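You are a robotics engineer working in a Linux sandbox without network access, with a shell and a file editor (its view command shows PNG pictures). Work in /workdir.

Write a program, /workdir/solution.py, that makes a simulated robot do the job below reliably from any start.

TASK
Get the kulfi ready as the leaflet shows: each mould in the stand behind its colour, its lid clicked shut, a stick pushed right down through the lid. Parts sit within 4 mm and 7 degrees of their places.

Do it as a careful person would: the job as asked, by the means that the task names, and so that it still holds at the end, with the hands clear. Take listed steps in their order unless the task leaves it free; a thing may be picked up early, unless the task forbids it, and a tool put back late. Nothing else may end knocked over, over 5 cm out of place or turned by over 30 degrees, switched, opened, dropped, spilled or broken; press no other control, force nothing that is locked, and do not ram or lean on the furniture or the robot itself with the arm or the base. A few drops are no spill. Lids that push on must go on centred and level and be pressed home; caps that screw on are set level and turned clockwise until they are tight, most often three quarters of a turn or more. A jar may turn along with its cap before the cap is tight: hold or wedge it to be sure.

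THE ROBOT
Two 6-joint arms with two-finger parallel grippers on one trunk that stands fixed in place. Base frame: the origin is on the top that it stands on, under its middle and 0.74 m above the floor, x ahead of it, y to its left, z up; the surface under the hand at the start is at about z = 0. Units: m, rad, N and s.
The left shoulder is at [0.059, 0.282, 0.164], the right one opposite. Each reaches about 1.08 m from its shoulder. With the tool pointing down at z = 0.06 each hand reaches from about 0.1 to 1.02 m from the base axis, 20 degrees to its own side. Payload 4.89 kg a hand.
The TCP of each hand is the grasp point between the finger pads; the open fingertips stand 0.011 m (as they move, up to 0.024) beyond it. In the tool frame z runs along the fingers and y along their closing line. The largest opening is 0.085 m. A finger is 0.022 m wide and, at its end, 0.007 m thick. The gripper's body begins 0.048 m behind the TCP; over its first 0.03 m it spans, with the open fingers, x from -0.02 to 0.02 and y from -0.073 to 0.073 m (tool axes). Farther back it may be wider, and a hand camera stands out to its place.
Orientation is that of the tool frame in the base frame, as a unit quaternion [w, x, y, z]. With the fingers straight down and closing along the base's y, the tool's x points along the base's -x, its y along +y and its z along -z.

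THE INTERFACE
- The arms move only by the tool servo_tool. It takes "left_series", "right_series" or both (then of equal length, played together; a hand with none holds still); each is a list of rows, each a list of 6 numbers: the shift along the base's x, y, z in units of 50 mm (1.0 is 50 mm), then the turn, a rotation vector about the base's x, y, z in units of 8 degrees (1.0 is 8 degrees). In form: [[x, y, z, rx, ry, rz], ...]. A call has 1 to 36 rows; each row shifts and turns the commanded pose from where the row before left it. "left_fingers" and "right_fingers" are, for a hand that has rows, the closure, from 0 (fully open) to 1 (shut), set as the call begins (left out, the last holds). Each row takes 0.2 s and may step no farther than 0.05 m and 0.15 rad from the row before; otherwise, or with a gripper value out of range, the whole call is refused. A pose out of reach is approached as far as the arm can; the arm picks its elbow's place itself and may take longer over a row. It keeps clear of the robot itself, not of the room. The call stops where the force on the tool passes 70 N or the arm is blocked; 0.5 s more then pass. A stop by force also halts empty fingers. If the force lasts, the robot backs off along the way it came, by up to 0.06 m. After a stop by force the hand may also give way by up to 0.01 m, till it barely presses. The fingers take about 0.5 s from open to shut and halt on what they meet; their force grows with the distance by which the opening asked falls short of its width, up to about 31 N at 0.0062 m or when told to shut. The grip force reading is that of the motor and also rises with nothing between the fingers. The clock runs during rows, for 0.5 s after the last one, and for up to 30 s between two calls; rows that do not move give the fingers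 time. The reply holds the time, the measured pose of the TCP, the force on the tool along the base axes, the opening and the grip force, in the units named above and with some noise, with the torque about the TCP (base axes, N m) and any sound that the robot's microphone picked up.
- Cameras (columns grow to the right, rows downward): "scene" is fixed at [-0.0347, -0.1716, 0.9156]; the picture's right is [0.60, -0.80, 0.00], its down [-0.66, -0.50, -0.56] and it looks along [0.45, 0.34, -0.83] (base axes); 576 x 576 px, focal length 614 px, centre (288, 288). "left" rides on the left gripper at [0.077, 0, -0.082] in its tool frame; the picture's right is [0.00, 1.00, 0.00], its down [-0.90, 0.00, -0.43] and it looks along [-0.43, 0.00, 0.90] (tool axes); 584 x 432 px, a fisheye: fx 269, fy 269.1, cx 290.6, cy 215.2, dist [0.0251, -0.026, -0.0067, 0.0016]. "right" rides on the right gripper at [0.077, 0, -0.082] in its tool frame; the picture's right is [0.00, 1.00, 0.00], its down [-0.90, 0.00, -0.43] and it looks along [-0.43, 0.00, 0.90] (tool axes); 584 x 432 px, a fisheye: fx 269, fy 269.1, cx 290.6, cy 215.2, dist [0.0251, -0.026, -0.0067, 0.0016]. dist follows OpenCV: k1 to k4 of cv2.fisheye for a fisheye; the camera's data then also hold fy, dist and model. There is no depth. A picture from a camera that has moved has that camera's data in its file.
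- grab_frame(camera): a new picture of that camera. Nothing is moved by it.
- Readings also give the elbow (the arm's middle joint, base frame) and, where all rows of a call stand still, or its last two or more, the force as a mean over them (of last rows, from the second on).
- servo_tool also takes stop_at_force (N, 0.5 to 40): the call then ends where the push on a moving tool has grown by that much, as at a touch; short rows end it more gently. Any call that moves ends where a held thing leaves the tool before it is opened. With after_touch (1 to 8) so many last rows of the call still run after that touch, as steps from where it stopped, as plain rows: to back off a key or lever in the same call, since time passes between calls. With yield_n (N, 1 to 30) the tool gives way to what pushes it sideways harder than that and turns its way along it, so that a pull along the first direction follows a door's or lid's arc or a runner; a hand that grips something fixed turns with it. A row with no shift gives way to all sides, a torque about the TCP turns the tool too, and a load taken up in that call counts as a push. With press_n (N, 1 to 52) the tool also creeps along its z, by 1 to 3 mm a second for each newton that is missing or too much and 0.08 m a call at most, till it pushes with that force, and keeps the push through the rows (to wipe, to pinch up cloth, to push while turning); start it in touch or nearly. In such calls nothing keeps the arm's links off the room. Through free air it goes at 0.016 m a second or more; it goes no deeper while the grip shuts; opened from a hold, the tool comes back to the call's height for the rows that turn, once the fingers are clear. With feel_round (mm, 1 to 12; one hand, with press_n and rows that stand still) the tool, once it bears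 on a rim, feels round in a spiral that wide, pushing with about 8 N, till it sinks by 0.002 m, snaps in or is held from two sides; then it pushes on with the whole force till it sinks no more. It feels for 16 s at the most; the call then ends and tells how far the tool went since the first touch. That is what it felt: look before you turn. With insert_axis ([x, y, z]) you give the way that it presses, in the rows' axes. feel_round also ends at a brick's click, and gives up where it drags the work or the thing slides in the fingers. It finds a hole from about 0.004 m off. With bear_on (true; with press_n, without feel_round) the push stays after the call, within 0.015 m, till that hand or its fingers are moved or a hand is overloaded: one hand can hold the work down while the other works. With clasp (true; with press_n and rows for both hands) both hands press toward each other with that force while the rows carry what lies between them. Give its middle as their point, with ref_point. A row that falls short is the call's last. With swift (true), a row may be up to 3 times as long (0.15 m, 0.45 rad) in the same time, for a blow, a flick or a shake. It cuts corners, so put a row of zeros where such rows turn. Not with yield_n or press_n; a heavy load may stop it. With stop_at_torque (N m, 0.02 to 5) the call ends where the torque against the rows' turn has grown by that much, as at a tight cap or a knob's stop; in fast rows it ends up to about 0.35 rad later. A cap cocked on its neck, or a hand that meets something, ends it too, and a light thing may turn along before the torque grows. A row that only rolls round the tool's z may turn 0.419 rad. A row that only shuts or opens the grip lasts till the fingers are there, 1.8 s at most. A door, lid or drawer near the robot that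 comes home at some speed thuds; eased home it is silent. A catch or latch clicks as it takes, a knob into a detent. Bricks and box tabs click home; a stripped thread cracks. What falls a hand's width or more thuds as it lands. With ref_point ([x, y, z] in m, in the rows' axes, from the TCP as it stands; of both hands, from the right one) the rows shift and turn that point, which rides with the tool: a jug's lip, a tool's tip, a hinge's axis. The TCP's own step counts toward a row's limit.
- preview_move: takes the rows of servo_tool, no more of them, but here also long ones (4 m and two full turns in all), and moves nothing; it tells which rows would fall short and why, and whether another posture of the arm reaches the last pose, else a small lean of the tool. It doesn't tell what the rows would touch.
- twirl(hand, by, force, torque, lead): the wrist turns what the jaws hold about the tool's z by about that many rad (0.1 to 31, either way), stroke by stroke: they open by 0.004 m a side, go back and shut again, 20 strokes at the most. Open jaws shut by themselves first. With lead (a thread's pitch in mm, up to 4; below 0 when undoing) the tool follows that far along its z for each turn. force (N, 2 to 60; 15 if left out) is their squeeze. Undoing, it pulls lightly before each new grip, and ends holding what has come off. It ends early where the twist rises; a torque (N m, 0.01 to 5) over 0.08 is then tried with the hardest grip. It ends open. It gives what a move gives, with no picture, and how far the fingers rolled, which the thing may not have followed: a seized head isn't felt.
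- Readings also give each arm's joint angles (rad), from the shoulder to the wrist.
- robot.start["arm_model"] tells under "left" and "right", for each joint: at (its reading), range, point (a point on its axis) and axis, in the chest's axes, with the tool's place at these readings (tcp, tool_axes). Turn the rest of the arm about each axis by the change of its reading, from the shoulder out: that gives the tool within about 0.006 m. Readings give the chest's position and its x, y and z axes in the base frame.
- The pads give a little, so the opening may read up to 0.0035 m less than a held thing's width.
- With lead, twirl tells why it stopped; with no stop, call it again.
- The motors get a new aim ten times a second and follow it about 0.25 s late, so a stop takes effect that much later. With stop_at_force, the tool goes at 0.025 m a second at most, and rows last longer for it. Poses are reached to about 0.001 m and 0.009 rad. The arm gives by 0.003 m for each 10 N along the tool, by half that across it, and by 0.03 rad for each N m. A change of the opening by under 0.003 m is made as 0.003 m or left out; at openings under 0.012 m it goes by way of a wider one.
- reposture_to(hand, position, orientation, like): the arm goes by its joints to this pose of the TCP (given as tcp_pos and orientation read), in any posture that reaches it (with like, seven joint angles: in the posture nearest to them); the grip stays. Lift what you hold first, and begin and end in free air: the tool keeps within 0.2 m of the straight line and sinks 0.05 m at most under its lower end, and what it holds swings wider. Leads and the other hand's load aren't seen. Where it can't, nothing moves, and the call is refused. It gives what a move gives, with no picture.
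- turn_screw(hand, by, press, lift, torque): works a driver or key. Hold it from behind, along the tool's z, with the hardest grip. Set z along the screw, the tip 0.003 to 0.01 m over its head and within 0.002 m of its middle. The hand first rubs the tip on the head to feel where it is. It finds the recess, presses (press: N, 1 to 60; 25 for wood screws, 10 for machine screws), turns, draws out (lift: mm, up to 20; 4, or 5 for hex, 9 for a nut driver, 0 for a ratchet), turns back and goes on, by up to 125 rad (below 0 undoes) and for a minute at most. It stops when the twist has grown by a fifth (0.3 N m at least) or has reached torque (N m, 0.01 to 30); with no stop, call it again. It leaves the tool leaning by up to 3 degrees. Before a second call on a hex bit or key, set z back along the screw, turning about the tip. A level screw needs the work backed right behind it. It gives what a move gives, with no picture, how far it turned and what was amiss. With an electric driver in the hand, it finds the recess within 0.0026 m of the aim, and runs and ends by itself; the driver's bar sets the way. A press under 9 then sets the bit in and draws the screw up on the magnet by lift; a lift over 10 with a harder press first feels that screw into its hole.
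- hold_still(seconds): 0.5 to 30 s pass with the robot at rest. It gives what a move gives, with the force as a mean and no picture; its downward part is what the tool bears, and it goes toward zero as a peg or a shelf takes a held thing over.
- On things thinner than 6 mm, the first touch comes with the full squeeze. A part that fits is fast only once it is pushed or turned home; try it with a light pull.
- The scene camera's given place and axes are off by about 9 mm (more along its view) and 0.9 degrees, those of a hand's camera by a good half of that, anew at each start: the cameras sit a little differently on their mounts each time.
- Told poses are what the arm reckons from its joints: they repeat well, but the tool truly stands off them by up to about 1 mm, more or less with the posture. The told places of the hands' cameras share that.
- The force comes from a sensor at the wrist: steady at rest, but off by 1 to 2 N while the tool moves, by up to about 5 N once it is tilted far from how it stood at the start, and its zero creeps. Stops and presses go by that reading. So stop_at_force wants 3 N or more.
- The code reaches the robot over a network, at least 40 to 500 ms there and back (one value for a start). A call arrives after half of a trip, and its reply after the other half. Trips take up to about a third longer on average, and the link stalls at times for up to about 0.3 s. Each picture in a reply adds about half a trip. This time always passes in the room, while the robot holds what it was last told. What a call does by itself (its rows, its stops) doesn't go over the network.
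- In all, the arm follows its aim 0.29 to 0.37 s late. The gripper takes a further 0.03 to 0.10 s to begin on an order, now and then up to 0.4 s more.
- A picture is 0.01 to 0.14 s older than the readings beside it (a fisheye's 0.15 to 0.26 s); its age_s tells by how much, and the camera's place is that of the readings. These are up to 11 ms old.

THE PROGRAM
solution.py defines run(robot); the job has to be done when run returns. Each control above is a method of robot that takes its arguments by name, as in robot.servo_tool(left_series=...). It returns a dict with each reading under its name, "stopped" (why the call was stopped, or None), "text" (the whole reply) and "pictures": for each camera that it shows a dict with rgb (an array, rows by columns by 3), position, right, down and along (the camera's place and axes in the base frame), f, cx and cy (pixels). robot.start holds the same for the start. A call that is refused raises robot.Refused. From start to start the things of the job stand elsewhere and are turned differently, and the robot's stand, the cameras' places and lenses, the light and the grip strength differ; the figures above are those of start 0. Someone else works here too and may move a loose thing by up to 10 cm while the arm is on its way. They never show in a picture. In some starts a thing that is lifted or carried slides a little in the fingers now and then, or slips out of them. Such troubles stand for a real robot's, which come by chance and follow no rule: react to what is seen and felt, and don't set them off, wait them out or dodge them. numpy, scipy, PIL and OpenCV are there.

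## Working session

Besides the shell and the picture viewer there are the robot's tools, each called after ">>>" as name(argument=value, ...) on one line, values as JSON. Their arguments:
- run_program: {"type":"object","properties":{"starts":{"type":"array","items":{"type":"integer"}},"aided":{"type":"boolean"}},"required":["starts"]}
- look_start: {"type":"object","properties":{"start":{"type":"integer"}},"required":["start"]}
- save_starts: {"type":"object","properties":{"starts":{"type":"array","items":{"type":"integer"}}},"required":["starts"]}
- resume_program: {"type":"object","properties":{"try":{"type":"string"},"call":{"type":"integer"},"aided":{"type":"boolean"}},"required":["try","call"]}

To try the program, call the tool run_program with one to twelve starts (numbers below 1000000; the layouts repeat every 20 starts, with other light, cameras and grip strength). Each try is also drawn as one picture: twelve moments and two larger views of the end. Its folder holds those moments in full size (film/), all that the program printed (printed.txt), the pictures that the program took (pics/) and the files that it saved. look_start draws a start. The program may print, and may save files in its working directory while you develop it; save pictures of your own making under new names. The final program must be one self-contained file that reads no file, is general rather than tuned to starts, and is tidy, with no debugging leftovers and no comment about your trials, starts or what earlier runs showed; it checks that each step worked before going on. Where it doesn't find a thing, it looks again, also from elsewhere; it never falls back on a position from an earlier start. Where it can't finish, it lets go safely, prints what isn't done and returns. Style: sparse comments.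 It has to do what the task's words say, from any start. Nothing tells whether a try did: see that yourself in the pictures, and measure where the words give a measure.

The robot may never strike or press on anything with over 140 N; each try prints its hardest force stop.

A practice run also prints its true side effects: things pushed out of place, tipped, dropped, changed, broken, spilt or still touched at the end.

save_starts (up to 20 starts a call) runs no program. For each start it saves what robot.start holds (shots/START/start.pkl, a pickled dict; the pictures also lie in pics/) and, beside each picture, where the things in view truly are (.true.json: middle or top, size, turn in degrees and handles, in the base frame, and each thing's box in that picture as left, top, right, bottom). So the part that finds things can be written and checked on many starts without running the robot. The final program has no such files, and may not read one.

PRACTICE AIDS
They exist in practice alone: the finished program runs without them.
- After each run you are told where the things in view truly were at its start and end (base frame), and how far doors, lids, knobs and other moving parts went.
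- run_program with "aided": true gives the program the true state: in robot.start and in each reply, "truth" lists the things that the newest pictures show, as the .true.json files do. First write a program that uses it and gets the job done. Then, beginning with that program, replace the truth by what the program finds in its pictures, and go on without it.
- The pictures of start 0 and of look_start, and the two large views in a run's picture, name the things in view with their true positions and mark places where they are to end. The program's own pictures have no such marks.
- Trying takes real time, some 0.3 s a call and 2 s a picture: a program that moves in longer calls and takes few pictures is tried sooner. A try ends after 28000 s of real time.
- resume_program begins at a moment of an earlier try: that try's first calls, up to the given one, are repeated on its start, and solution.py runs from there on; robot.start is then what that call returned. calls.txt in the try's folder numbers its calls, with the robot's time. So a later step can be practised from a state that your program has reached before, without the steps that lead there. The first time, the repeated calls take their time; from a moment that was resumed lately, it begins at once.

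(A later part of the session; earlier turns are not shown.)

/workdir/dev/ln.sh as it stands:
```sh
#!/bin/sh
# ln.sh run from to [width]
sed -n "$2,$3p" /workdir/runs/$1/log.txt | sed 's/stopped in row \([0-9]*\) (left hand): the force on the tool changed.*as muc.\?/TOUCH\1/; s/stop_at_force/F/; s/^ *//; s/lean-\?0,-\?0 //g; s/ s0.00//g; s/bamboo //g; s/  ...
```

>>> run_program(starts=[300,301,302,304,305,309,310,311,313,314,315,316], aided=true)

```text
start 300: the program ran to its end; ended at 816 s after 499 calls; force stops 0; side effects: none; picture: runs/030_start300/film.png
truly, at the start (base frame, m): kulfi stand middle [0.317, 0.206, 0.022], turned -100.0 degrees; green mould middle [0.398, 0.467, 0.046], turned -89.0 degrees; bamboo stick middle [0.427, 0.029, 0.064], turned -90.0 degrees; green mould middle [0.287, 0.541, 0.046], turned -89.0 degrees; bamboo stick middle [0.427, -0.007, 0.064], turned -90.0 degrees; orange mould middle [0.289, 0.389, 0.046], turned -89.0 degrees; bamboo stick middle [0.427, -0.043, 0.064], turned -90.0 degrees; orange mould middle [0.397, 0.543, 0.046], turned -89.0 degrees; bamboo stick middle [0.427, -0.079, 0.064], turned -90.0 degrees; pink mould middle [0.288, 0.465, 0.046], turned -89.0 degrees; bamboo stick middle [0.427, -0.115, 0.064], turned -90.0 degrees; pink mould middle [0.41, 0.388, 0.046], turned 38.0 degrees; bamboo stick middle [0.427, -0.151, 0.064], turned -90.0 degrees; mould lid middle [0.259, 0.019, 0.016], turned 90.0 degrees; mould lid middle [0.259, -0.061, 0.016], turned 90.0 degrees; mould lid middle [0.259, -0.141, 0.016], turned 90.0 degrees
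truly, at the end (base frame, m): kulfi stand middle [0.317, 0.206, 0.022], turned -100.0 degrees; green mould middle [0.374, 0.273, 0.045], turned -94.0 degrees; bamboo stick middle [0.36, 0.199, 0.083], turned -37.0 degrees; green mould middle [0.304, 0.286, 0.045], turned -94.0 degrees; bamboo stick middle [0.291, 0.211, 0.083], turned -139.0 degrees; orange mould middle [0.36, 0.199, 0.045], turned -94.0 degrees; bamboo stick middle [0.374, 0.274, 0.083], turned -139.0 degrees; orange mould middle [0.29, 0.211, 0.045], turned -94.0 degrees; bamboo stick middle [0.304, 0.286, 0.083], turned -36.0 degrees; pink mould middle [0.277, 0.137, 0.045], turned -94.0 degrees; bamboo stick middle [0.346, 0.126, 0.083], turned -139.0 degrees; pink mould middle [0.346, 0.126, 0.045], turned 35.0 degrees; bamboo stick middle [0.277, 0.137, 0.083], turned -96.0 degrees; mould lid middle [0.29, 0.211, 0.079], turned 85.0 degrees; mould lid middle [0.304, 0.286, 0.079], turned 100.0 degrees; mould lid middle [0.277, 0.137, 0.079], turned 100.0 degrees
all six are ready

start 301: the program ran to its end; ended at 648 s after 507 calls; force stops 0; side effects: none; picture: runs/030_start301/film.png
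truly, at the start (base frame, m): kulfi stand middle [0.345, 0.206, 0.022], turned -92.0 degrees; green mould middle [0.399, 0.485, 0.046], turned -82.0 degrees; bamboo stick middle [0.427, 0.029, 0.064], turned -90.0 degrees; green mould middle [0.279, 0.543, 0.046], turned -82.0 degrees; bamboo stick middle [0.427, -0.007, 0.064], turned -90.0 degrees; orange mould middle [0.302, 0.393, 0.046], turned -82.0 degrees; bamboo stick middle [0.427, -0.043, 0.064], turned -90.0 degrees; orange mould middle [0.388, 0.56, 0.046], turned -82.0 degrees; bamboo stick middle [0.427, -0.079, 0.064], turned -90.0 degrees; pink mould middle [0.29, 0.468, 0.046], turned -82.0 degrees; bamboo stick middle [0.427, -0.115, 0.064], turned -90.0 degrees; pink mould middle [0.41, 0.409, 0.046], turned -82.0 degrees; bamboo stick middle [0.427, -0.151, 0.064], turned -90.0 degrees; mould lid middle [0.259, 0.019, 0.016], turned 90.0 degrees; mould lid middle [0.259, -0.061, 0.016], turned 90.0 degrees; mould lid middle [0.259, -0.141, 0.016], turned 90.0 degrees
truly, at the end (base frame, m): kulfi stand middle [0.345, 0.206, 0.022], turned -92.0 degrees; green mould middle [0.392, 0.28, 0.045], turned -79.0 degrees; bamboo stick middle [0.39, 0.205, 0.083], turned -27.0 degrees; green mould middle [0.321, 0.282, 0.045], turned -78.0 degrees; bamboo stick middle [0.319, 0.209, 0.083], turned -147.0 degrees; orange mould middle [0.389, 0.205, 0.045], turned -78.0 degrees; bamboo stick middle [0.392, 0.28, 0.083], turned -42.0 degrees; orange mould middle [0.318, 0.209, 0.045], turned -79.0 degrees; bamboo stick middle [0.322, 0.282, 0.083], turned -147.0 degrees; pink mould middle [0.314, 0.133, 0.045], turned -78.0 degrees; bamboo stick middle [0.385, 0.129, 0.083], turned -43.0 degrees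; pink mould middle [0.384, 0.129, 0.045], turned -79.0 degrees; bamboo stick middle [0.314, 0.133, 0.083], turned -87.0 degrees; mould lid middle [0.318, 0.209, 0.079], turned 93.0 degrees; mould lid middle [0.321, 0.282, 0.079], turned 121.0 degrees; mould lid middle [0.314, 0.133, 0.079], turned 92.0 degrees
all six are ready

start 302: the program ran to its end; ended at 636 s after 495 calls; force stops 0; side effects: none; picture: runs/030_start302/film.png
truly, at the start (base frame, m): kulfi stand middle [0.347, 0.198, 0.022], turned -91.0 degrees; green mould middle [0.403, 0.467, 0.046], turned -88.0 degrees; bamboo stick middle [0.427, 0.029, 0.064], turned -90.0 degrees; green mould middle [0.291, 0.54, 0.046], turned -88.0 degrees; bamboo stick middle [0.427, -0.007, 0.064], turned -90.0 degrees; orange mould middle [0.296, 0.388, 0.046], turned -88.0 degrees; bamboo stick middle [0.427, -0.043, 0.064], turned -90.0 degrees; orange mould middle [0.401, 0.543, 0.046], turned -88.0 degrees; bamboo stick middle [0.427, -0.079, 0.064], turned -90.0 degrees; pink mould middle [0.293, 0.464, 0.046], turned -88.0 degrees; bamboo stick middle [0.427, -0.115, 0.064], turned -90.0 degrees; pink mould middle [0.406, 0.391, 0.046], turned -88.0 degrees; bamboo stick middle [0.427, -0.151, 0.064], turned -90.0 degrees; mould lid middle [0.259, 0.019, 0.016], turned 90.0 degrees; mould lid middle [0.259, -0.061, 0.016], turned 90.0 degrees; mould lid middle [0.259, -0.141, 0.016], turned 90.0 degrees
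truly, at the end (base frame, m): kulfi stand middle [0.347, 0.198, 0.022], turned -91.0 degrees; green mould middle [0.392, 0.272, 0.045], turned -88.0 degrees; bamboo stick middle [0.391, 0.196, 0.083], turned -29.0 degrees; green mould middle [0.319, 0.272, 0.045], turned -85.0 degrees; bamboo stick middle [0.32, 0.198, 0.083], turned -149.0 degrees; orange mould middle [0.391, 0.196, 0.045], turned -87.0 degrees; bamboo stick middle [0.393, 0.271, 0.083], turned -45.0 degrees; orange mould middle [0.32, 0.198, 0.045], turned -87.0 degrees; bamboo stick middle [0.32, 0.272, 0.083], turned -149.0 degrees; pink mould middle [0.318, 0.124, 0.045], turned -87.0 degrees; bamboo stick middle [0.391, 0.121, 0.083], turned -149.0 degrees; pink mould middle [0.39, 0.121, 0.045], turned -87.0 degrees; bamboo stick middle [0.318, 0.123, 0.083], turned -89.0 degrees; mould lid middle [0.32, 0.198, 0.079], turned 76.0 degrees; mould lid middle [0.319, 0.272, 0.079], turned 91.0 degrees; mould lid middle [0.318, 0.124, 0.079], turned 91.0 degrees
all six are ready

start 304: the program ran to its end; ended at 668 s after 520 calls; force stops 0; side effects: none; picture: runs/030_start304/film.png
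truly, at the start (base frame, m): kulfi stand middle [0.347, 0.2, 0.022], turned -81.0 degrees; green mould middle [0.396, 0.484, 0.046], turned -87.0 degrees; bamboo stick middle [0.427, 0.029, 0.064], turned -90.0 degrees; green mould middle [0.281, 0.553, 0.046], turned -87.0 degrees; bamboo stick middle [0.427, -0.007, 0.064], turned -90.0 degrees; orange mould middle [0.291, 0.402, 0.046], turned -87.0 degrees; bamboo stick middle [0.427, -0.043, 0.064], turned -90.0 degrees; orange mould middle [0.391, 0.56, 0.046], turned -87.0 degrees; bamboo stick middle [0.427, -0.079, 0.064], turned -90.0 degrees; pink mould middle [0.286, 0.477, 0.046], turned -87.0 degrees; bamboo stick middle [0.427, -0.115, 0.064], turned -90.0 degrees; pink mould middle [0.4, 0.408, 0.046], turned -87.0 degrees; bamboo stick middle [0.427, -0.151, 0.064], turned -90.0 degrees; mould lid middle [0.259, 0.019, 0.016], turned 90.0 degrees; mould lid middle [0.259, -0.061, 0.016], turned 90.0 degrees; mould lid middle [0.259, -0.141, 0.016], turned 90.0 degrees
truly, at the end (base frame, m): kulfi stand middle [0.347, 0.2, 0.022], turned -81.0 degrees; green mould middle [0.38, 0.28, 0.045], turned -79.0 degrees; bamboo stick middle [0.39, 0.206, 0.083], turned -41.0 degrees; green mould middle [0.309, 0.27, 0.045], turned -78.0 degrees; bamboo stick middle [0.32, 0.195, 0.083], turned -142.0 degrees; orange mould middle [0.39, 0.206, 0.045], turned -77.0 degrees; bamboo stick middle [0.381, 0.28, 0.083], turned -139.0 degrees; orange mould middle [0.319, 0.195, 0.045], turned -82.0 degrees; bamboo stick middle [0.309, 0.269, 0.083], turned -40.0 degrees; pink mould middle [0.33, 0.122, 0.045], turned -76.0 degrees; bamboo stick middle [0.402, 0.132, 0.083], turned -41.0 degrees; pink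 mould middle [0.402, 0.132, 0.045], turned -80.0 degrees; bamboo stick middle [0.33, 0.121, 0.083], turned -82.0 degrees; mould lid middle [0.319, 0.195, 0.079], turned 78.0 degrees; mould lid middle [0.309, 0.27, 0.079], turned 84.0 degrees; mould lid middle [0.33, 0.122, 0.079], turned 85.0 degrees
all six are ready

start 305: the program ran to its end; ended at 732 s after 532 calls; force stops 0; side effects: none; picture: runs/030_start305/film.png
truly, at the start (base frame, m): kulfi stand middle [0.269, 0.163, 0.022], turned -89.0 degrees; green mould middle [0.343, 0.422, 0.046], turned -90.0 degrees; bamboo stick middle [0.377, -0.021, 0.064], turned -90.0 degrees; green mould middle [0.233, 0.498, 0.046], turned -90.0 degrees; bamboo stick middle [0.377, -0.057, 0.064], turned -90.0 degrees; orange mould middle [0.233, 0.346, 0.046], turned -90.0 degrees; bamboo stick middle [0.377, -0.093, 0.064], turned -90.0 degrees; orange mould middle [0.343, 0.498, 0.046], turned -90.0 degrees; bamboo stick middle [0.377, -0.129, 0.064], turned -90.0 degrees; pink mould middle [0.233, 0.422, 0.046], turned -90.0 degrees; bamboo stick middle [0.377, -0.165, 0.064], turned -90.0 degrees; pink mould middle [0.338, 0.333, 0.046], turned -160.0 degrees; bamboo stick middle [0.377, -0.201, 0.064], turned -90.0 degrees; mould lid middle [0.209, -0.031, 0.016], turned 90.0 degrees; mould lid middle [0.209, -0.111, 0.016], turned 90.0 degrees; mould lid middle [0.209, -0.191, 0.016], turned 90.0 degrees
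truly, at the end (base frame, m): kulfi stand middle [0.27, 0.163, 0.022], turned -89.0 degrees; green mould middle [0.312, 0.238, 0.045], turned -91.0 degrees; bamboo stick middle [0.314, 0.163, 0.083], turned -31.0 degrees; green mould middle [0.241, 0.238, 0.045], turned -91.0 degrees; bamboo stick middle [0.243, 0.163, 0.083], turned -135.0 degrees; orange mould middle [0.313, 0.163, 0.045], turned -90.0 degrees; bamboo stick middle [0.313, 0.238, 0.083], turned -30.0 degrees; orange mould middle [0.242, 0.164, 0.045], turned -90.0 degrees; bamboo stick middle [0.241, 0.238, 0.083], turned -31.0 degrees; pink mould middle [0.242, 0.087, 0.045], turned -92.0 degrees; bamboo stick middle [0.314, 0.088, 0.083], turned -31.0 degrees; pink mould middle [0.315, 0.089, 0.045], turned -162.0 degrees; bamboo stick middle [0.243, 0.087, 0.083], turned -91.0 degrees; mould lid middle [0.242, 0.164, 0.079], turned 90.0 degrees; mould lid middle [0.241, 0.238, 0.079], turned 89.0 degrees; mould lid middle [0.242, 0.087, 0.079], turned 89.0 degrees
all six are ready

start 309: the program ran to its end; ended at 758 s after 528 calls; force stops 0; side effects: none; picture: runs/030_start309/film.png
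truly, at the start (base frame, m): kulfi stand middle [0.334, 0.193, 0.022], turned -86.0 degrees; green mould middle [0.401, 0.461, 0.046], turned -89.0 degrees; bamboo stick middle [0.427, 0.029, 0.064], turned -90.0 degrees; green mould middle [0.303, 0.545, 0.046], turned 165.0 degrees; bamboo stick middle [0.427, -0.007, 0.064], turned -90.0 degrees; orange mould middle [0.299, 0.401, 0.046], turned 129.0 degrees; bamboo stick middle [0.427, -0.043, 0.064], turned -90.0 degrees; orange mould middle [0.4, 0.537, 0.046], turned -89.0 degrees; bamboo stick middle [0.427, -0.079, 0.064], turned -90.0 degrees; pink mould middle [0.295, 0.478, 0.046], turned -178.0 degrees; bamboo stick middle [0.427, -0.115, 0.064], turned -90.0 degrees; pink mould middle [0.402, 0.385, 0.046], turned -89.0 degrees; bamboo stick middle [0.427, -0.151, 0.064], turned -90.0 degrees; mould lid middle [0.259, 0.019, 0.016], turned 90.0 degrees; mould lid middle [0.259, -0.061, 0.016], turned 90.0 degrees; mould lid middle [0.259, -0.141, 0.016], turned 90.0 degrees
truly, at the end (base frame, m): kulfi stand middle [0.334, 0.193, 0.022], turned -86.0 degrees; green mould middle [0.372, 0.27, 0.045], turned -94.0 degrees; bamboo stick middle [0.379, 0.195, 0.083], turned -35.0 degrees; green mould middle [0.302, 0.265, 0.045], turned 134.0 degrees; bamboo stick middle [0.371, 0.27, 0.083], turned -135.0 degrees; orange mould middle [0.378, 0.195, 0.045], turned 125.0 degrees; bamboo stick middle [0.306, 0.191, 0.083], turned -87.0 degrees; orange mould middle [0.306, 0.191, 0.045], turned -93.0 degrees; bamboo stick middle [0.302, 0.265, 0.083], turned -33.0 degrees; pink mould middle [0.311, 0.115, 0.045], turned 176.0 degrees; bamboo stick middle [0.382, 0.119, 0.083], turned -40.0 degrees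; pink mould middle [0.382, 0.12, 0.045], turned -93.0 degrees; bamboo stick middle [0.311, 0.115, 0.083], turned -98.0 degrees; mould lid middle [0.306, 0.191, 0.079], turned 56.0 degrees; mould lid middle [0.302, 0.265, 0.079], turned 116.0 degrees; mould lid middle [0.311, 0.115, 0.079], turned 116.0 degrees
setback: stopped in row 6 (left hand): the held thing left the tool; the commanded pose is now the measured one
all six are ready

start 310: the program ran to its end; ended at 841 s after 520 calls; force stops 0; side effects: none; picture: runs/030_start310/film.png
truly, at the start (base frame, m): kulfi stand middle [0.323, 0.199, 0.022], turned -82.0 degrees; green mould middle [0.388, 0.463, 0.046], turned -94.0 degrees; bamboo stick middle [0.427, 0.029, 0.064], turned -90.0 degrees; green mould middle [0.284, 0.548, 0.046], turned -94.0 degrees; bamboo stick middle [0.427, -0.007, 0.064], turned -90.0 degrees; orange mould middle [0.272, 0.396, 0.046], turned -94.0 degrees; bamboo stick middle [0.427, -0.043, 0.064], turned -90.0 degrees; orange mould middle [0.394, 0.539, 0.046], turned -94.0 degrees; bamboo stick middle [0.427, -0.079, 0.064], turned -90.0 degrees; pink mould middle [0.278, 0.472, 0.046], turned -94.0 degrees; bamboo stick middle [0.427, -0.115, 0.064], turned -90.0 degrees; pink mould middle [0.382, 0.388, 0.046], turned -94.0 degrees; bamboo stick middle [0.427, -0.151, 0.064], turned -90.0 degrees; mould lid middle [0.259, 0.019, 0.016], turned 90.0 degrees; mould lid middle [0.259, -0.061, 0.016], turned 90.0 degrees; mould lid middle [0.259, -0.141, 0.016], turned 90.0 degrees
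truly, at the end (base frame, m): kulfi stand middle [0.323, 0.199, 0.022], turned -82.0 degrees; green mould middle [0.357, 0.28, 0.045], turned -88.0 degrees; bamboo stick middle [0.368, 0.206, 0.083], turned -41.0 degrees; green mould middle [0.286, 0.27, 0.045], turned -87.0 degrees; bamboo stick middle [0.296, 0.196, 0.083], turned -41.0 degrees; orange mould middle [0.367, 0.206, 0.045], turned -90.0 degrees; bamboo stick middle [0.357, 0.28, 0.083], turned -41.0 degrees; orange mould middle [0.296, 0.196, 0.045], turned -90.0 degrees; bamboo stick middle [0.287, 0.27, 0.083], turned -40.0 degrees; pink mould middle [0.306, 0.121, 0.045], turned -87.0 degrees; bamboo stick middle [0.376, 0.131, 0.083], turned -140.0 degrees; pink mould middle [0.377, 0.132, 0.045], turned -87.0 degrees; bamboo stick middle [0.306, 0.121, 0.083], turned -81.0 degrees; mould lid middle [0.296, 0.196, 0.079], turned 68.0 degrees; mould lid middle [0.286, 0.27, 0.079], turned 85.0 degrees; mould lid middle [0.306, 0.121, 0.079], turned 80.0 degrees
setback: the lid isn't where it was
all six are ready

start 311: the program ran to its end; ended at 879 s after 581 calls; force stops 0; side effects: none; picture: runs/030_start311/film.png
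truly, at the start (base frame, m): kulfi stand middle [0.335, 0.209, 0.022], turned -99.0 degrees; green mould middle [0.397, 0.467, 0.046], turned -90.0 degrees; bamboo stick middle [0.427, 0.029, 0.064], turned -90.0 degrees; green mould middle [0.287, 0.543, 0.046], turned -90.0 degrees; bamboo stick middle [0.427, -0.007, 0.064], turned -90.0 degrees; orange mould middle [0.287, 0.391, 0.046], turned -90.0 degrees; bamboo stick middle [0.427, -0.043, 0.064], turned -90.0 degrees; orange mould middle [0.396, 0.557, 0.046], turned 72.0 degrees; bamboo stick middle [0.427, -0.079, 0.064], turned -90.0 degrees; pink mould middle [0.287, 0.467, 0.046], turned -90.0 degrees; bamboo stick middle [0.427, -0.115, 0.064], turned -90.0 degrees; pink mould middle [0.388, 0.396, 0.046], turned 13.0 degrees; bamboo stick middle [0.427, -0.151, 0.064], turned -90.0 degrees; mould lid middle [0.259, 0.019, 0.016], turned 90.0 degrees; mould lid middle [0.259, -0.061, 0.016], turned 90.0 degrees; mould lid middle [0.259, -0.141, 0.016], turned 90.0 degrees
truly, at the end (base frame, m): kulfi stand middle [0.335, 0.209, 0.022], turned -99.0 degrees; green mould middle [0.39, 0.277, 0.045], turned -113.0 degrees; bamboo stick middle [0.379, 0.203, 0.083], turned -105.0 degrees; green mould middle [0.319, 0.288, 0.045], turned -99.0 degrees; bamboo stick middle [0.308, 0.214, 0.083], turned -158.0 degrees; orange mould middle [0.378, 0.202, 0.045], turned -96.0 degrees; bamboo stick middle [0.39, 0.278, 0.083], turned -141.0 degrees; orange mould middle [0.308, 0.214, 0.045], turned 70.0 degrees; bamboo stick middle [0.319, 0.288, 0.083], turned -140.0 degrees; pink mould middle [0.296, 0.139, 0.045], turned -96.0 degrees; bamboo stick middle [0.366, 0.129, 0.083], turned -140.0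 degrees; pink mould middle [0.366, 0.13, 0.045], turned 7.0 degrees; bamboo stick middle [0.297, 0.139, 0.083], turned -97.0 degrees; mould lid middle [0.308, 0.214, 0.079], turned 83.0 degrees; mould lid middle [0.319, 0.288, 0.079], turned 99.0 degrees; mould lid middle [0.296, 0.139, 0.079], turned 99.0 degrees
setback: stopped in row 8 (left hand): the held thing left the tool; the commanded pose is now the measured one
setback: stopped in row 20 (left hand): the held thing left the tool; the commanded pose is now the measured one
setback: the arm fell short
all six are ready

start 313: the program ran to its end; ended at 13 s after 12 calls; force stops 0; side effects: none; picture: runs/030_start313/film.png
truly, at the start (base frame, m): kulfi stand middle [0.333, 0.06, 0.022], turned -96.0 degrees; green mould middle [0.401, 0.325, 0.046], turned -91.0 degrees; bamboo stick middle [0.427, -0.121, 0.064], turned -90.0 degrees; green mould middle [0.293, 0.403, 0.046], turned -91.0 degrees; bamboo stick middle [0.427, -0.157, 0.064], turned -90.0 degrees; orange mould middle [0.29, 0.251, 0.046], turned -91.0 degrees; bamboo stick middle [0.427, -0.193, 0.064], turned -90.0 degrees; orange mould middle [0.403, 0.401, 0.046], turned -91.0 degrees; bamboo stick middle [0.427, -0.229, 0.064], turned -90.0 degrees; pink mould middle [0.298, 0.317, 0.046], turned -105.0 degrees; bamboo stick middle [0.427, -0.265, 0.064], turned -90.0 degrees; pink mould middle [0.4, 0.249, 0.046], turned -91.0 degrees; bamboo stick middle [0.427, -0.301, 0.064], turned -90.0 degrees; mould lid middle [0.259, -0.131, 0.016], turned 90.0 degrees; mould lid middle [0.259, -0.211, 0.016], turned 90.0 degrees; mould lid middle [0.259, -0.291, 0.016], turned 90.0 degrees
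truly, at the end (base frame, m): kulfi stand middle [0.333, 0.06, 0.022], turned -96.0 degrees; green mould middle [0.401, 0.325, 0.046], turned -91.0 degrees; bamboo stick middle [0.427, -0.121, 0.064], turned -90.0 degrees; green mould middle [0.293, 0.403, 0.046], turned -91.0 degrees; bamboo stick middle [0.427, -0.157, 0.064], turned -90.0 degrees; orange mould middle [0.29, 0.251, 0.046], turned -91.0 degrees; bamboo stick middle [0.427, -0.193, 0.064], turned -90.0 degrees; orange mould middle [0.403, 0.401, 0.046], turned -91.0 degrees; bamboo stick middle [0.427, -0.229, 0.064], turned -90.0 degrees; pink mould middle [0.298, 0.317, 0.046], turned -105.0 degrees; bamboo stick middle [0.427, -0.265, 0.064], turned -90.0 degrees; pink mould middle [0.4, 0.249, 0.046], turned -91.0 degrees; bamboo stick middle [0.427, -0.301, 0.064], turned -90.0 degrees; mould lid middle [0.259, -0.131, 0.016], turned 90.0 degrees; mould lid middle [0.259, -0.211, 0.016], turned 90.0 degrees; mould lid middle [0.259, -0.291, 0.016], turned 90.0 degrees
can't go on: no clear way
not done: green place 1: no mould; green place 2: no mould; orange place 1: no mould; orange place 2: no mould; pink place 1: no mould; pink place 2: no mould

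start 314: the program ran to its end; ended at 679 s after 516 calls; force stops 0; side effects: none; picture: runs/030_start314/film.png
truly, at the start (base frame, m): kulfi stand middle [0.337, 0.196, 0.022], turned -95.0 degrees; green mould middle [0.398, 0.456, 0.046], turned -95.0 degrees; bamboo stick middle [0.427, 0.029, 0.064], turned -90.0 degrees; green mould middle [0.295, 0.54, 0.046], turned -95.0 degrees; bamboo stick middle [0.427, -0.007, 0.064], turned -90.0 degrees; orange mould middle [0.283, 0.389, 0.046], turned -95.0 degrees; bamboo stick middle [0.427, -0.043, 0.064], turned -90.0 degrees; orange mould middle [0.404, 0.532, 0.046], turned -95.0 degrees; bamboo stick middle [0.427, -0.079, 0.064], turned -90.0 degrees; pink mould middle [0.289, 0.465, 0.046], turned -95.0 degrees; bamboo stick middle [0.427, -0.115, 0.064], turned -90.0 degrees; pink mould middle [0.381, 0.375, 0.046], turned 113.0 degrees; bamboo stick middle [0.427, -0.151, 0.064], turned -90.0 degrees; mould lid middle [0.259, 0.019, 0.016], turned 90.0 degrees; mould lid middle [0.259, -0.061, 0.016], turned 90.0 degrees; mould lid middle [0.259, -0.141, 0.016], turned 90.0 degrees
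truly, at the end (base frame, m): kulfi stand middle [0.337, 0.196, 0.022], turned -95.0 degrees; green mould middle [0.388, 0.266, 0.045], turned -89.0 degrees; bamboo stick middle [0.382, 0.192, 0.083], turned -141.0 degrees; green mould middle [0.316, 0.273, 0.045], turned -89.0 degrees; bamboo stick middle [0.31, 0.197, 0.083], turned -23.0 degrees; orange mould middle [0.381, 0.192, 0.045], turned -87.0 degrees; bamboo stick middle [0.389, 0.266, 0.083], turned -40.0 degrees; orange mould middle [0.31, 0.197, 0.045], turned -89.0 degrees; bamboo stick middle [0.317, 0.273, 0.083], turned -144.0 degrees; pink mould middle [0.304, 0.124, 0.045], turned -90.0 degrees; bamboo stick middle [0.376, 0.116, 0.083], turned -41.0 degrees; pink mould middle [0.375, 0.117, 0.045], turned 118.0 degrees; bamboo stick middle [0.303, 0.123, 0.083], turned -83.0 degrees; mould lid middle [0.31, 0.197, 0.079], turned 97.0 degrees; mould lid middle [0.316, 0.273, 0.079], turned 126.0 degrees; mould lid middle [0.304, 0.124, 0.079], turned 126.0 degrees
all six are ready

start 315: the program ran to its end; ended at 740 s after 509 calls; force stops 0; side effects: none; picture: runs/030_start315/film.png
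truly, at the start (base frame, m): kulfi stand middle [0.34, 0.165, 0.022], turned -90.0 degrees; green mould middle [0.397, 0.417, 0.046], turned -90.0 degrees; bamboo stick middle [0.427, -0.021, 0.064], turned -90.0 degrees; green mould middle [0.268, 0.509, 0.046], turned 85.0 degrees; bamboo stick middle [0.427, -0.057, 0.064], turned -90.0 degrees; orange mould middle [0.287, 0.341, 0.046], turned -90.0 degrees; bamboo stick middle [0.427, -0.093, 0.064], turned -90.0 degrees; orange mould middle [0.39, 0.505, 0.046], turned -66.0 degrees; bamboo stick middle [0.427, -0.129, 0.064], turned -90.0 degrees; pink mould middle [0.287, 0.417, 0.046], turned -90.0 degrees; bamboo stick middle [0.427, -0.165, 0.064], turned -90.0 degrees; pink mould middle [0.397, 0.341, 0.046], turned -90.0 degrees; bamboo stick middle [0.427, -0.201, 0.064], turned -90.0 degrees; mould lid middle [0.259, -0.031, 0.016], turned 90.0 degrees; mould lid middle [0.259, -0.111, 0.016], turned 90.0 degrees; mould lid middle [0.259, -0.191, 0.016], turned 90.0 degrees
truly, at the end (base frame, m): kulfi stand middle [0.34, 0.165, 0.022], turned -90.0 degrees; green mould middle [0.385, 0.24, 0.045], turned -90.0 degrees; bamboo stick middle [0.385, 0.165, 0.083], turned -29.0 degrees; green mould middle [0.313, 0.24, 0.045], turned 84.0 degrees; bamboo stick middle [0.314, 0.165, 0.083], turned -30.0 degrees; orange mould middle [0.385, 0.165, 0.045], turned -92.0 degrees; bamboo stick middle [0.386, 0.241, 0.083], turned -28.0 degrees; orange mould middle [0.313, 0.165, 0.045], turned -67.0 degrees; bamboo stick middle [0.313, 0.24, 0.083], turned -30.0 degrees; pink mould middle [0.313, 0.09, 0.045], turned -89.0 degrees; bamboo stick middle [0.386, 0.09, 0.083], turned -45.0 degrees;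 pink mould middle [0.385, 0.09, 0.045], turned -89.0 degrees; bamboo stick middle [0.314, 0.09, 0.083], turned -90.0 degrees; mould lid middle [0.313, 0.165, 0.079], turned 90.0 degrees; mould lid middle [0.313, 0.24, 0.079], turned 120.0 degrees; mould lid middle [0.313, 0.09, 0.079], turned 90.0 degrees
all six are ready

start 316: the program ran to its end; ended at 789 s after 626 calls; force stops 0; side effects: none; picture: runs/030_start316/film.png
truly, at the start (base frame, m): kulfi stand middle [0.335, 0.192, 0.022], turned -91.0 degrees; green mould middle [0.406, 0.444, 0.046], turned -92.0 degrees; bamboo stick middle [0.427, 0.029, 0.064], turned -90.0 degrees; green mould middle [0.299, 0.525, 0.046], turned -92.0 degrees; bamboo stick middle [0.427, -0.007, 0.064], turned -90.0 degrees; orange mould middle [0.293, 0.373, 0.046], turned -92.0 degrees; bamboo stick middle [0.427, -0.043, 0.064], turned -90.0 degrees; orange mould middle [0.409, 0.52, 0.046], turned -92.0 degrees; bamboo stick middle [0.427, -0.079, 0.064], turned -90.0 degrees; pink mould middle [0.296, 0.449, 0.046], turned -92.0 degrees; bamboo stick middle [0.427, -0.115, 0.064], turned -90.0 degrees; pink mould middle [0.403, 0.369, 0.046], turned -92.0 degrees; bamboo stick middle [0.427, -0.151, 0.064], turned -90.0 degrees; mould lid middle [0.259, 0.019, 0.016], turned 90.0 degrees; mould lid middle [0.259, -0.061, 0.016], turned 90.0 degrees; mould lid middle [0.259, -0.141, 0.016], turned 90.0 degrees
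truly, at the end (base frame, m): kulfi stand middle [0.335, 0.192, 0.022], turned -91.0 degrees; green mould middle [0.381, 0.267, 0.045], turned -97.0 degrees; bamboo stick middle [0.379, 0.192, 0.083], turned -148.0 degrees; green mould middle [0.309, 0.268, 0.045], turned -97.0 degrees; bamboo stick middle [0.307, 0.193, 0.083], turned -149.0 degrees; orange mould middle [0.379, 0.192, 0.045], turned -92.0 degrees; bamboo stick middle [0.382, 0.267, 0.083], turned -44.0 degrees; orange mould middle [0.308, 0.193, 0.045], turned -105.0 degrees; bamboo stick middle [0.308, 0.269, 0.083], turned -148.0 degrees; pink mould middle [0.306, 0.119, 0.045], turned -137.0 degrees; bamboo stick middle [0.378, 0.115, 0.083], turned -89.0 degrees; pink mould middle [0.378, 0.116, 0.045], turned -91.0 degrees; bamboo stick middle [0.305, 0.119, 0.083], turned -44.0 degrees; mould lid middle [0.308, 0.193, 0.079], turned 92.0 degrees; mould lid middle [0.309, 0.268, 0.079], turned 91.0 degrees; mould lid middle [0.306, 0.119, 0.079], turned 122.0 degrees
setback: the green isn't where it was
setback: stopped in row 8 (left hand): the held thing left the tool; the commanded pose is now the measured one
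setback: stopped in row 5 (left hand): the held thing left the tool; the commanded pose is now the measured one
all six are ready
```

```bash
cd /workdir; dev/ln.sh 030_start313 1 40 260; dev/tr.sh 030_start311 165 | grep -v "LOOK\|fit \|fit_freely\|lid_hole\|probe\|survey  ->" | head -50
```

```text
>> prepare [] call 0
#2 t7 rows15  -> (290.7 130.0 380.0) w85.0 g0 F[0.6, -0.4, 0.1]  
#4 t9 rows5  -> (290.1 129.1 360.3) w85.0 g0 F[0.3, 0.3, -0.1]  
LOOK V0 P[(290.1 129.1 360.3) tw-0]  orange mould [0.29, 0.251, 0.046] t0 z[0.009, 0.083] | kulfi stand [0.333, 0.06, 0.022] t0 z[0.0, 0.044]
find_level_lids [V0] -> [lid[(257.4 -138.0 22.0) L s0.69], lid[(337.5 -139.3 22.0) L s0.67], lid[(257.1 -218.4 22.0) L s0.66], lid[(337.7 -218.9 22.0) L s0.66], lid[(337.0 -300.1 22.0) L s0.60]] 0.7s
preview 6 row 4, 5, 6 (row 4: the arm would meet the other arm; short by 0.024 m and 0.0 rad; another posture of the arm reaches the last pose)
preview 7 row 5, 6, 7 (row 5: the arm would meet the other arm; short by 0.025 m and 0.0 rad; another posture of the arm reaches the last pose)
preview 7 row 5, 6, 7 (row 5: the arm would meet the other arm; short by 0.033 m and 0.0 rad; another posture of the arm reaches the last pose)
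preview 7 row 6, 7 (row 6: the arm would meet the other arm; short by 0.044 m and 0.0 rad; another posture of the arm reaches the last pose)
!! prepare no clear way
>> leave [] call 9
>> back_off [] call 9
#10 t11 rows2  -> (290.1 129.1 360.3) w85.0 g0 F[0.1, 0.1, 0.0]  
#12 t13 rows5  -> (290.3 130.6 360.3) w85.0 g0 F[0.3, -0.1, 0.2]  
cpu 1.21733434
335 == ADVANCE call 285 ('orange', 0) 333333  [12, 12, 12, 12, 12]
337 plan_grasp [stick[(427.0 29.1 119.0) L s0.83]] -> G[P[(427.0 29.1 107.2) tw-54] lean0 d12 gap25]
351 plan_placing [[orange, 0]] -> [P[(378.2 203.3 218.9) tw-0], P[(378.2 203.3 146.9) tw-0]]
352 #302 t424 rows13  -> (399.7 127.4 218.5) w0.0 g33 F[-0.3, -0.4, 0.5] STOP 8 LOST; the comman thud
353 !!! STOP 8 LOST; the commanded pose is now the measured one
367 find_parts  -> [stick[(430.3 -10.0 119.0) L s0.66], stick[(424.8 182.1 6.2) t88/122 s0.69]] 4.2s
584 == ADVANCE call 468 ('orange', 0) 553555  [12, 12, 12, 12, 12]
586 plan_grasp [stick[(424.8 182.1 6.2) t88/122 s0.69]] -> G[P[(465.7 116.9 25.1) lean2,1 tw-58] lean90 d33 gap25]
594 find_parts  -> [stick[(426.6 178.6 4.3) t87/122 s0.66]] 1.0s
596 plan_grasp [stick[(426.6 178.6 4.3) t87/122 s0.66]] -> G[P[(456.1 132.2 22.1) lean2,1 tw122] lean90 d55 gap25]
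602 #485 t707 rows7 {'F': 5} -> (455.5 132.9 24.2) w24.7 g0 F[-0.1, -1.1, 0.8] TOUCH7
608 >> put_down [] call 489
609 plan_grasp [stick[(355.0 20.0 11.5) t90/0]] -> G[P[(343.2 20.0 34.4) lean0,45 tw-0] lean45 d12 gap25]
610 #493 t718 rows23  -> (327.0 21.1 68.9) w0.0 g32 F[-0.2, -0.2, 0.5] STOP 20 LOST; the comma
612 !!! STOP 20 LOST; the commanded pose is now the measured one
624 find_parts  -> [stick[(403.7 55.7 13.3) t90/32 s0.79]] 3.8s
626 == ADVANCE call 505 ('orange', 0) 553555  [12, 12, 12, 12, 11]
628 plan_grasp [stick[(403.7 55.7 13.3) t90/32 s0.79]] -> G[P[(320.5 3.6 36.2) lean24,-38 tw-148] lean45 d12 gap25]
636 find_parts  -> [stick[(403.4 56.2 12.5) t91/32 s0.83]] 1.2s
638 plan_grasp [stick[(403.4 56.2 12.5) t91/32 s0.83]] -> G[P[(320.2 4.1 35.6) lean23,-37 tw-148] lean45 d12 gap25]
645 #523 t769 rows7 {'F': 5} -> (320.8 3.7 33.7) w24.7 g0 F[-1.7, 2.2, 0.0] TOUCH7
651 plan_placing [[orange, 0]] -> [P[(358.3 203.9 218.3) lean0,-45 tw0], P[(358.3 203.9 146.3) lean0,-45 tw0]]
654 >> set_stick [[orange, 0], V98, P[(358.3 203.9 146.3) lean0,-45 tw0]] call 531
660 #533 t788 rows20 {'F': 4} -> (359.2 212.8 183.2) w5.2 g37 F[0.1, 2.1, 0.7] TOUCH12
675 !!! the arm fell short
```

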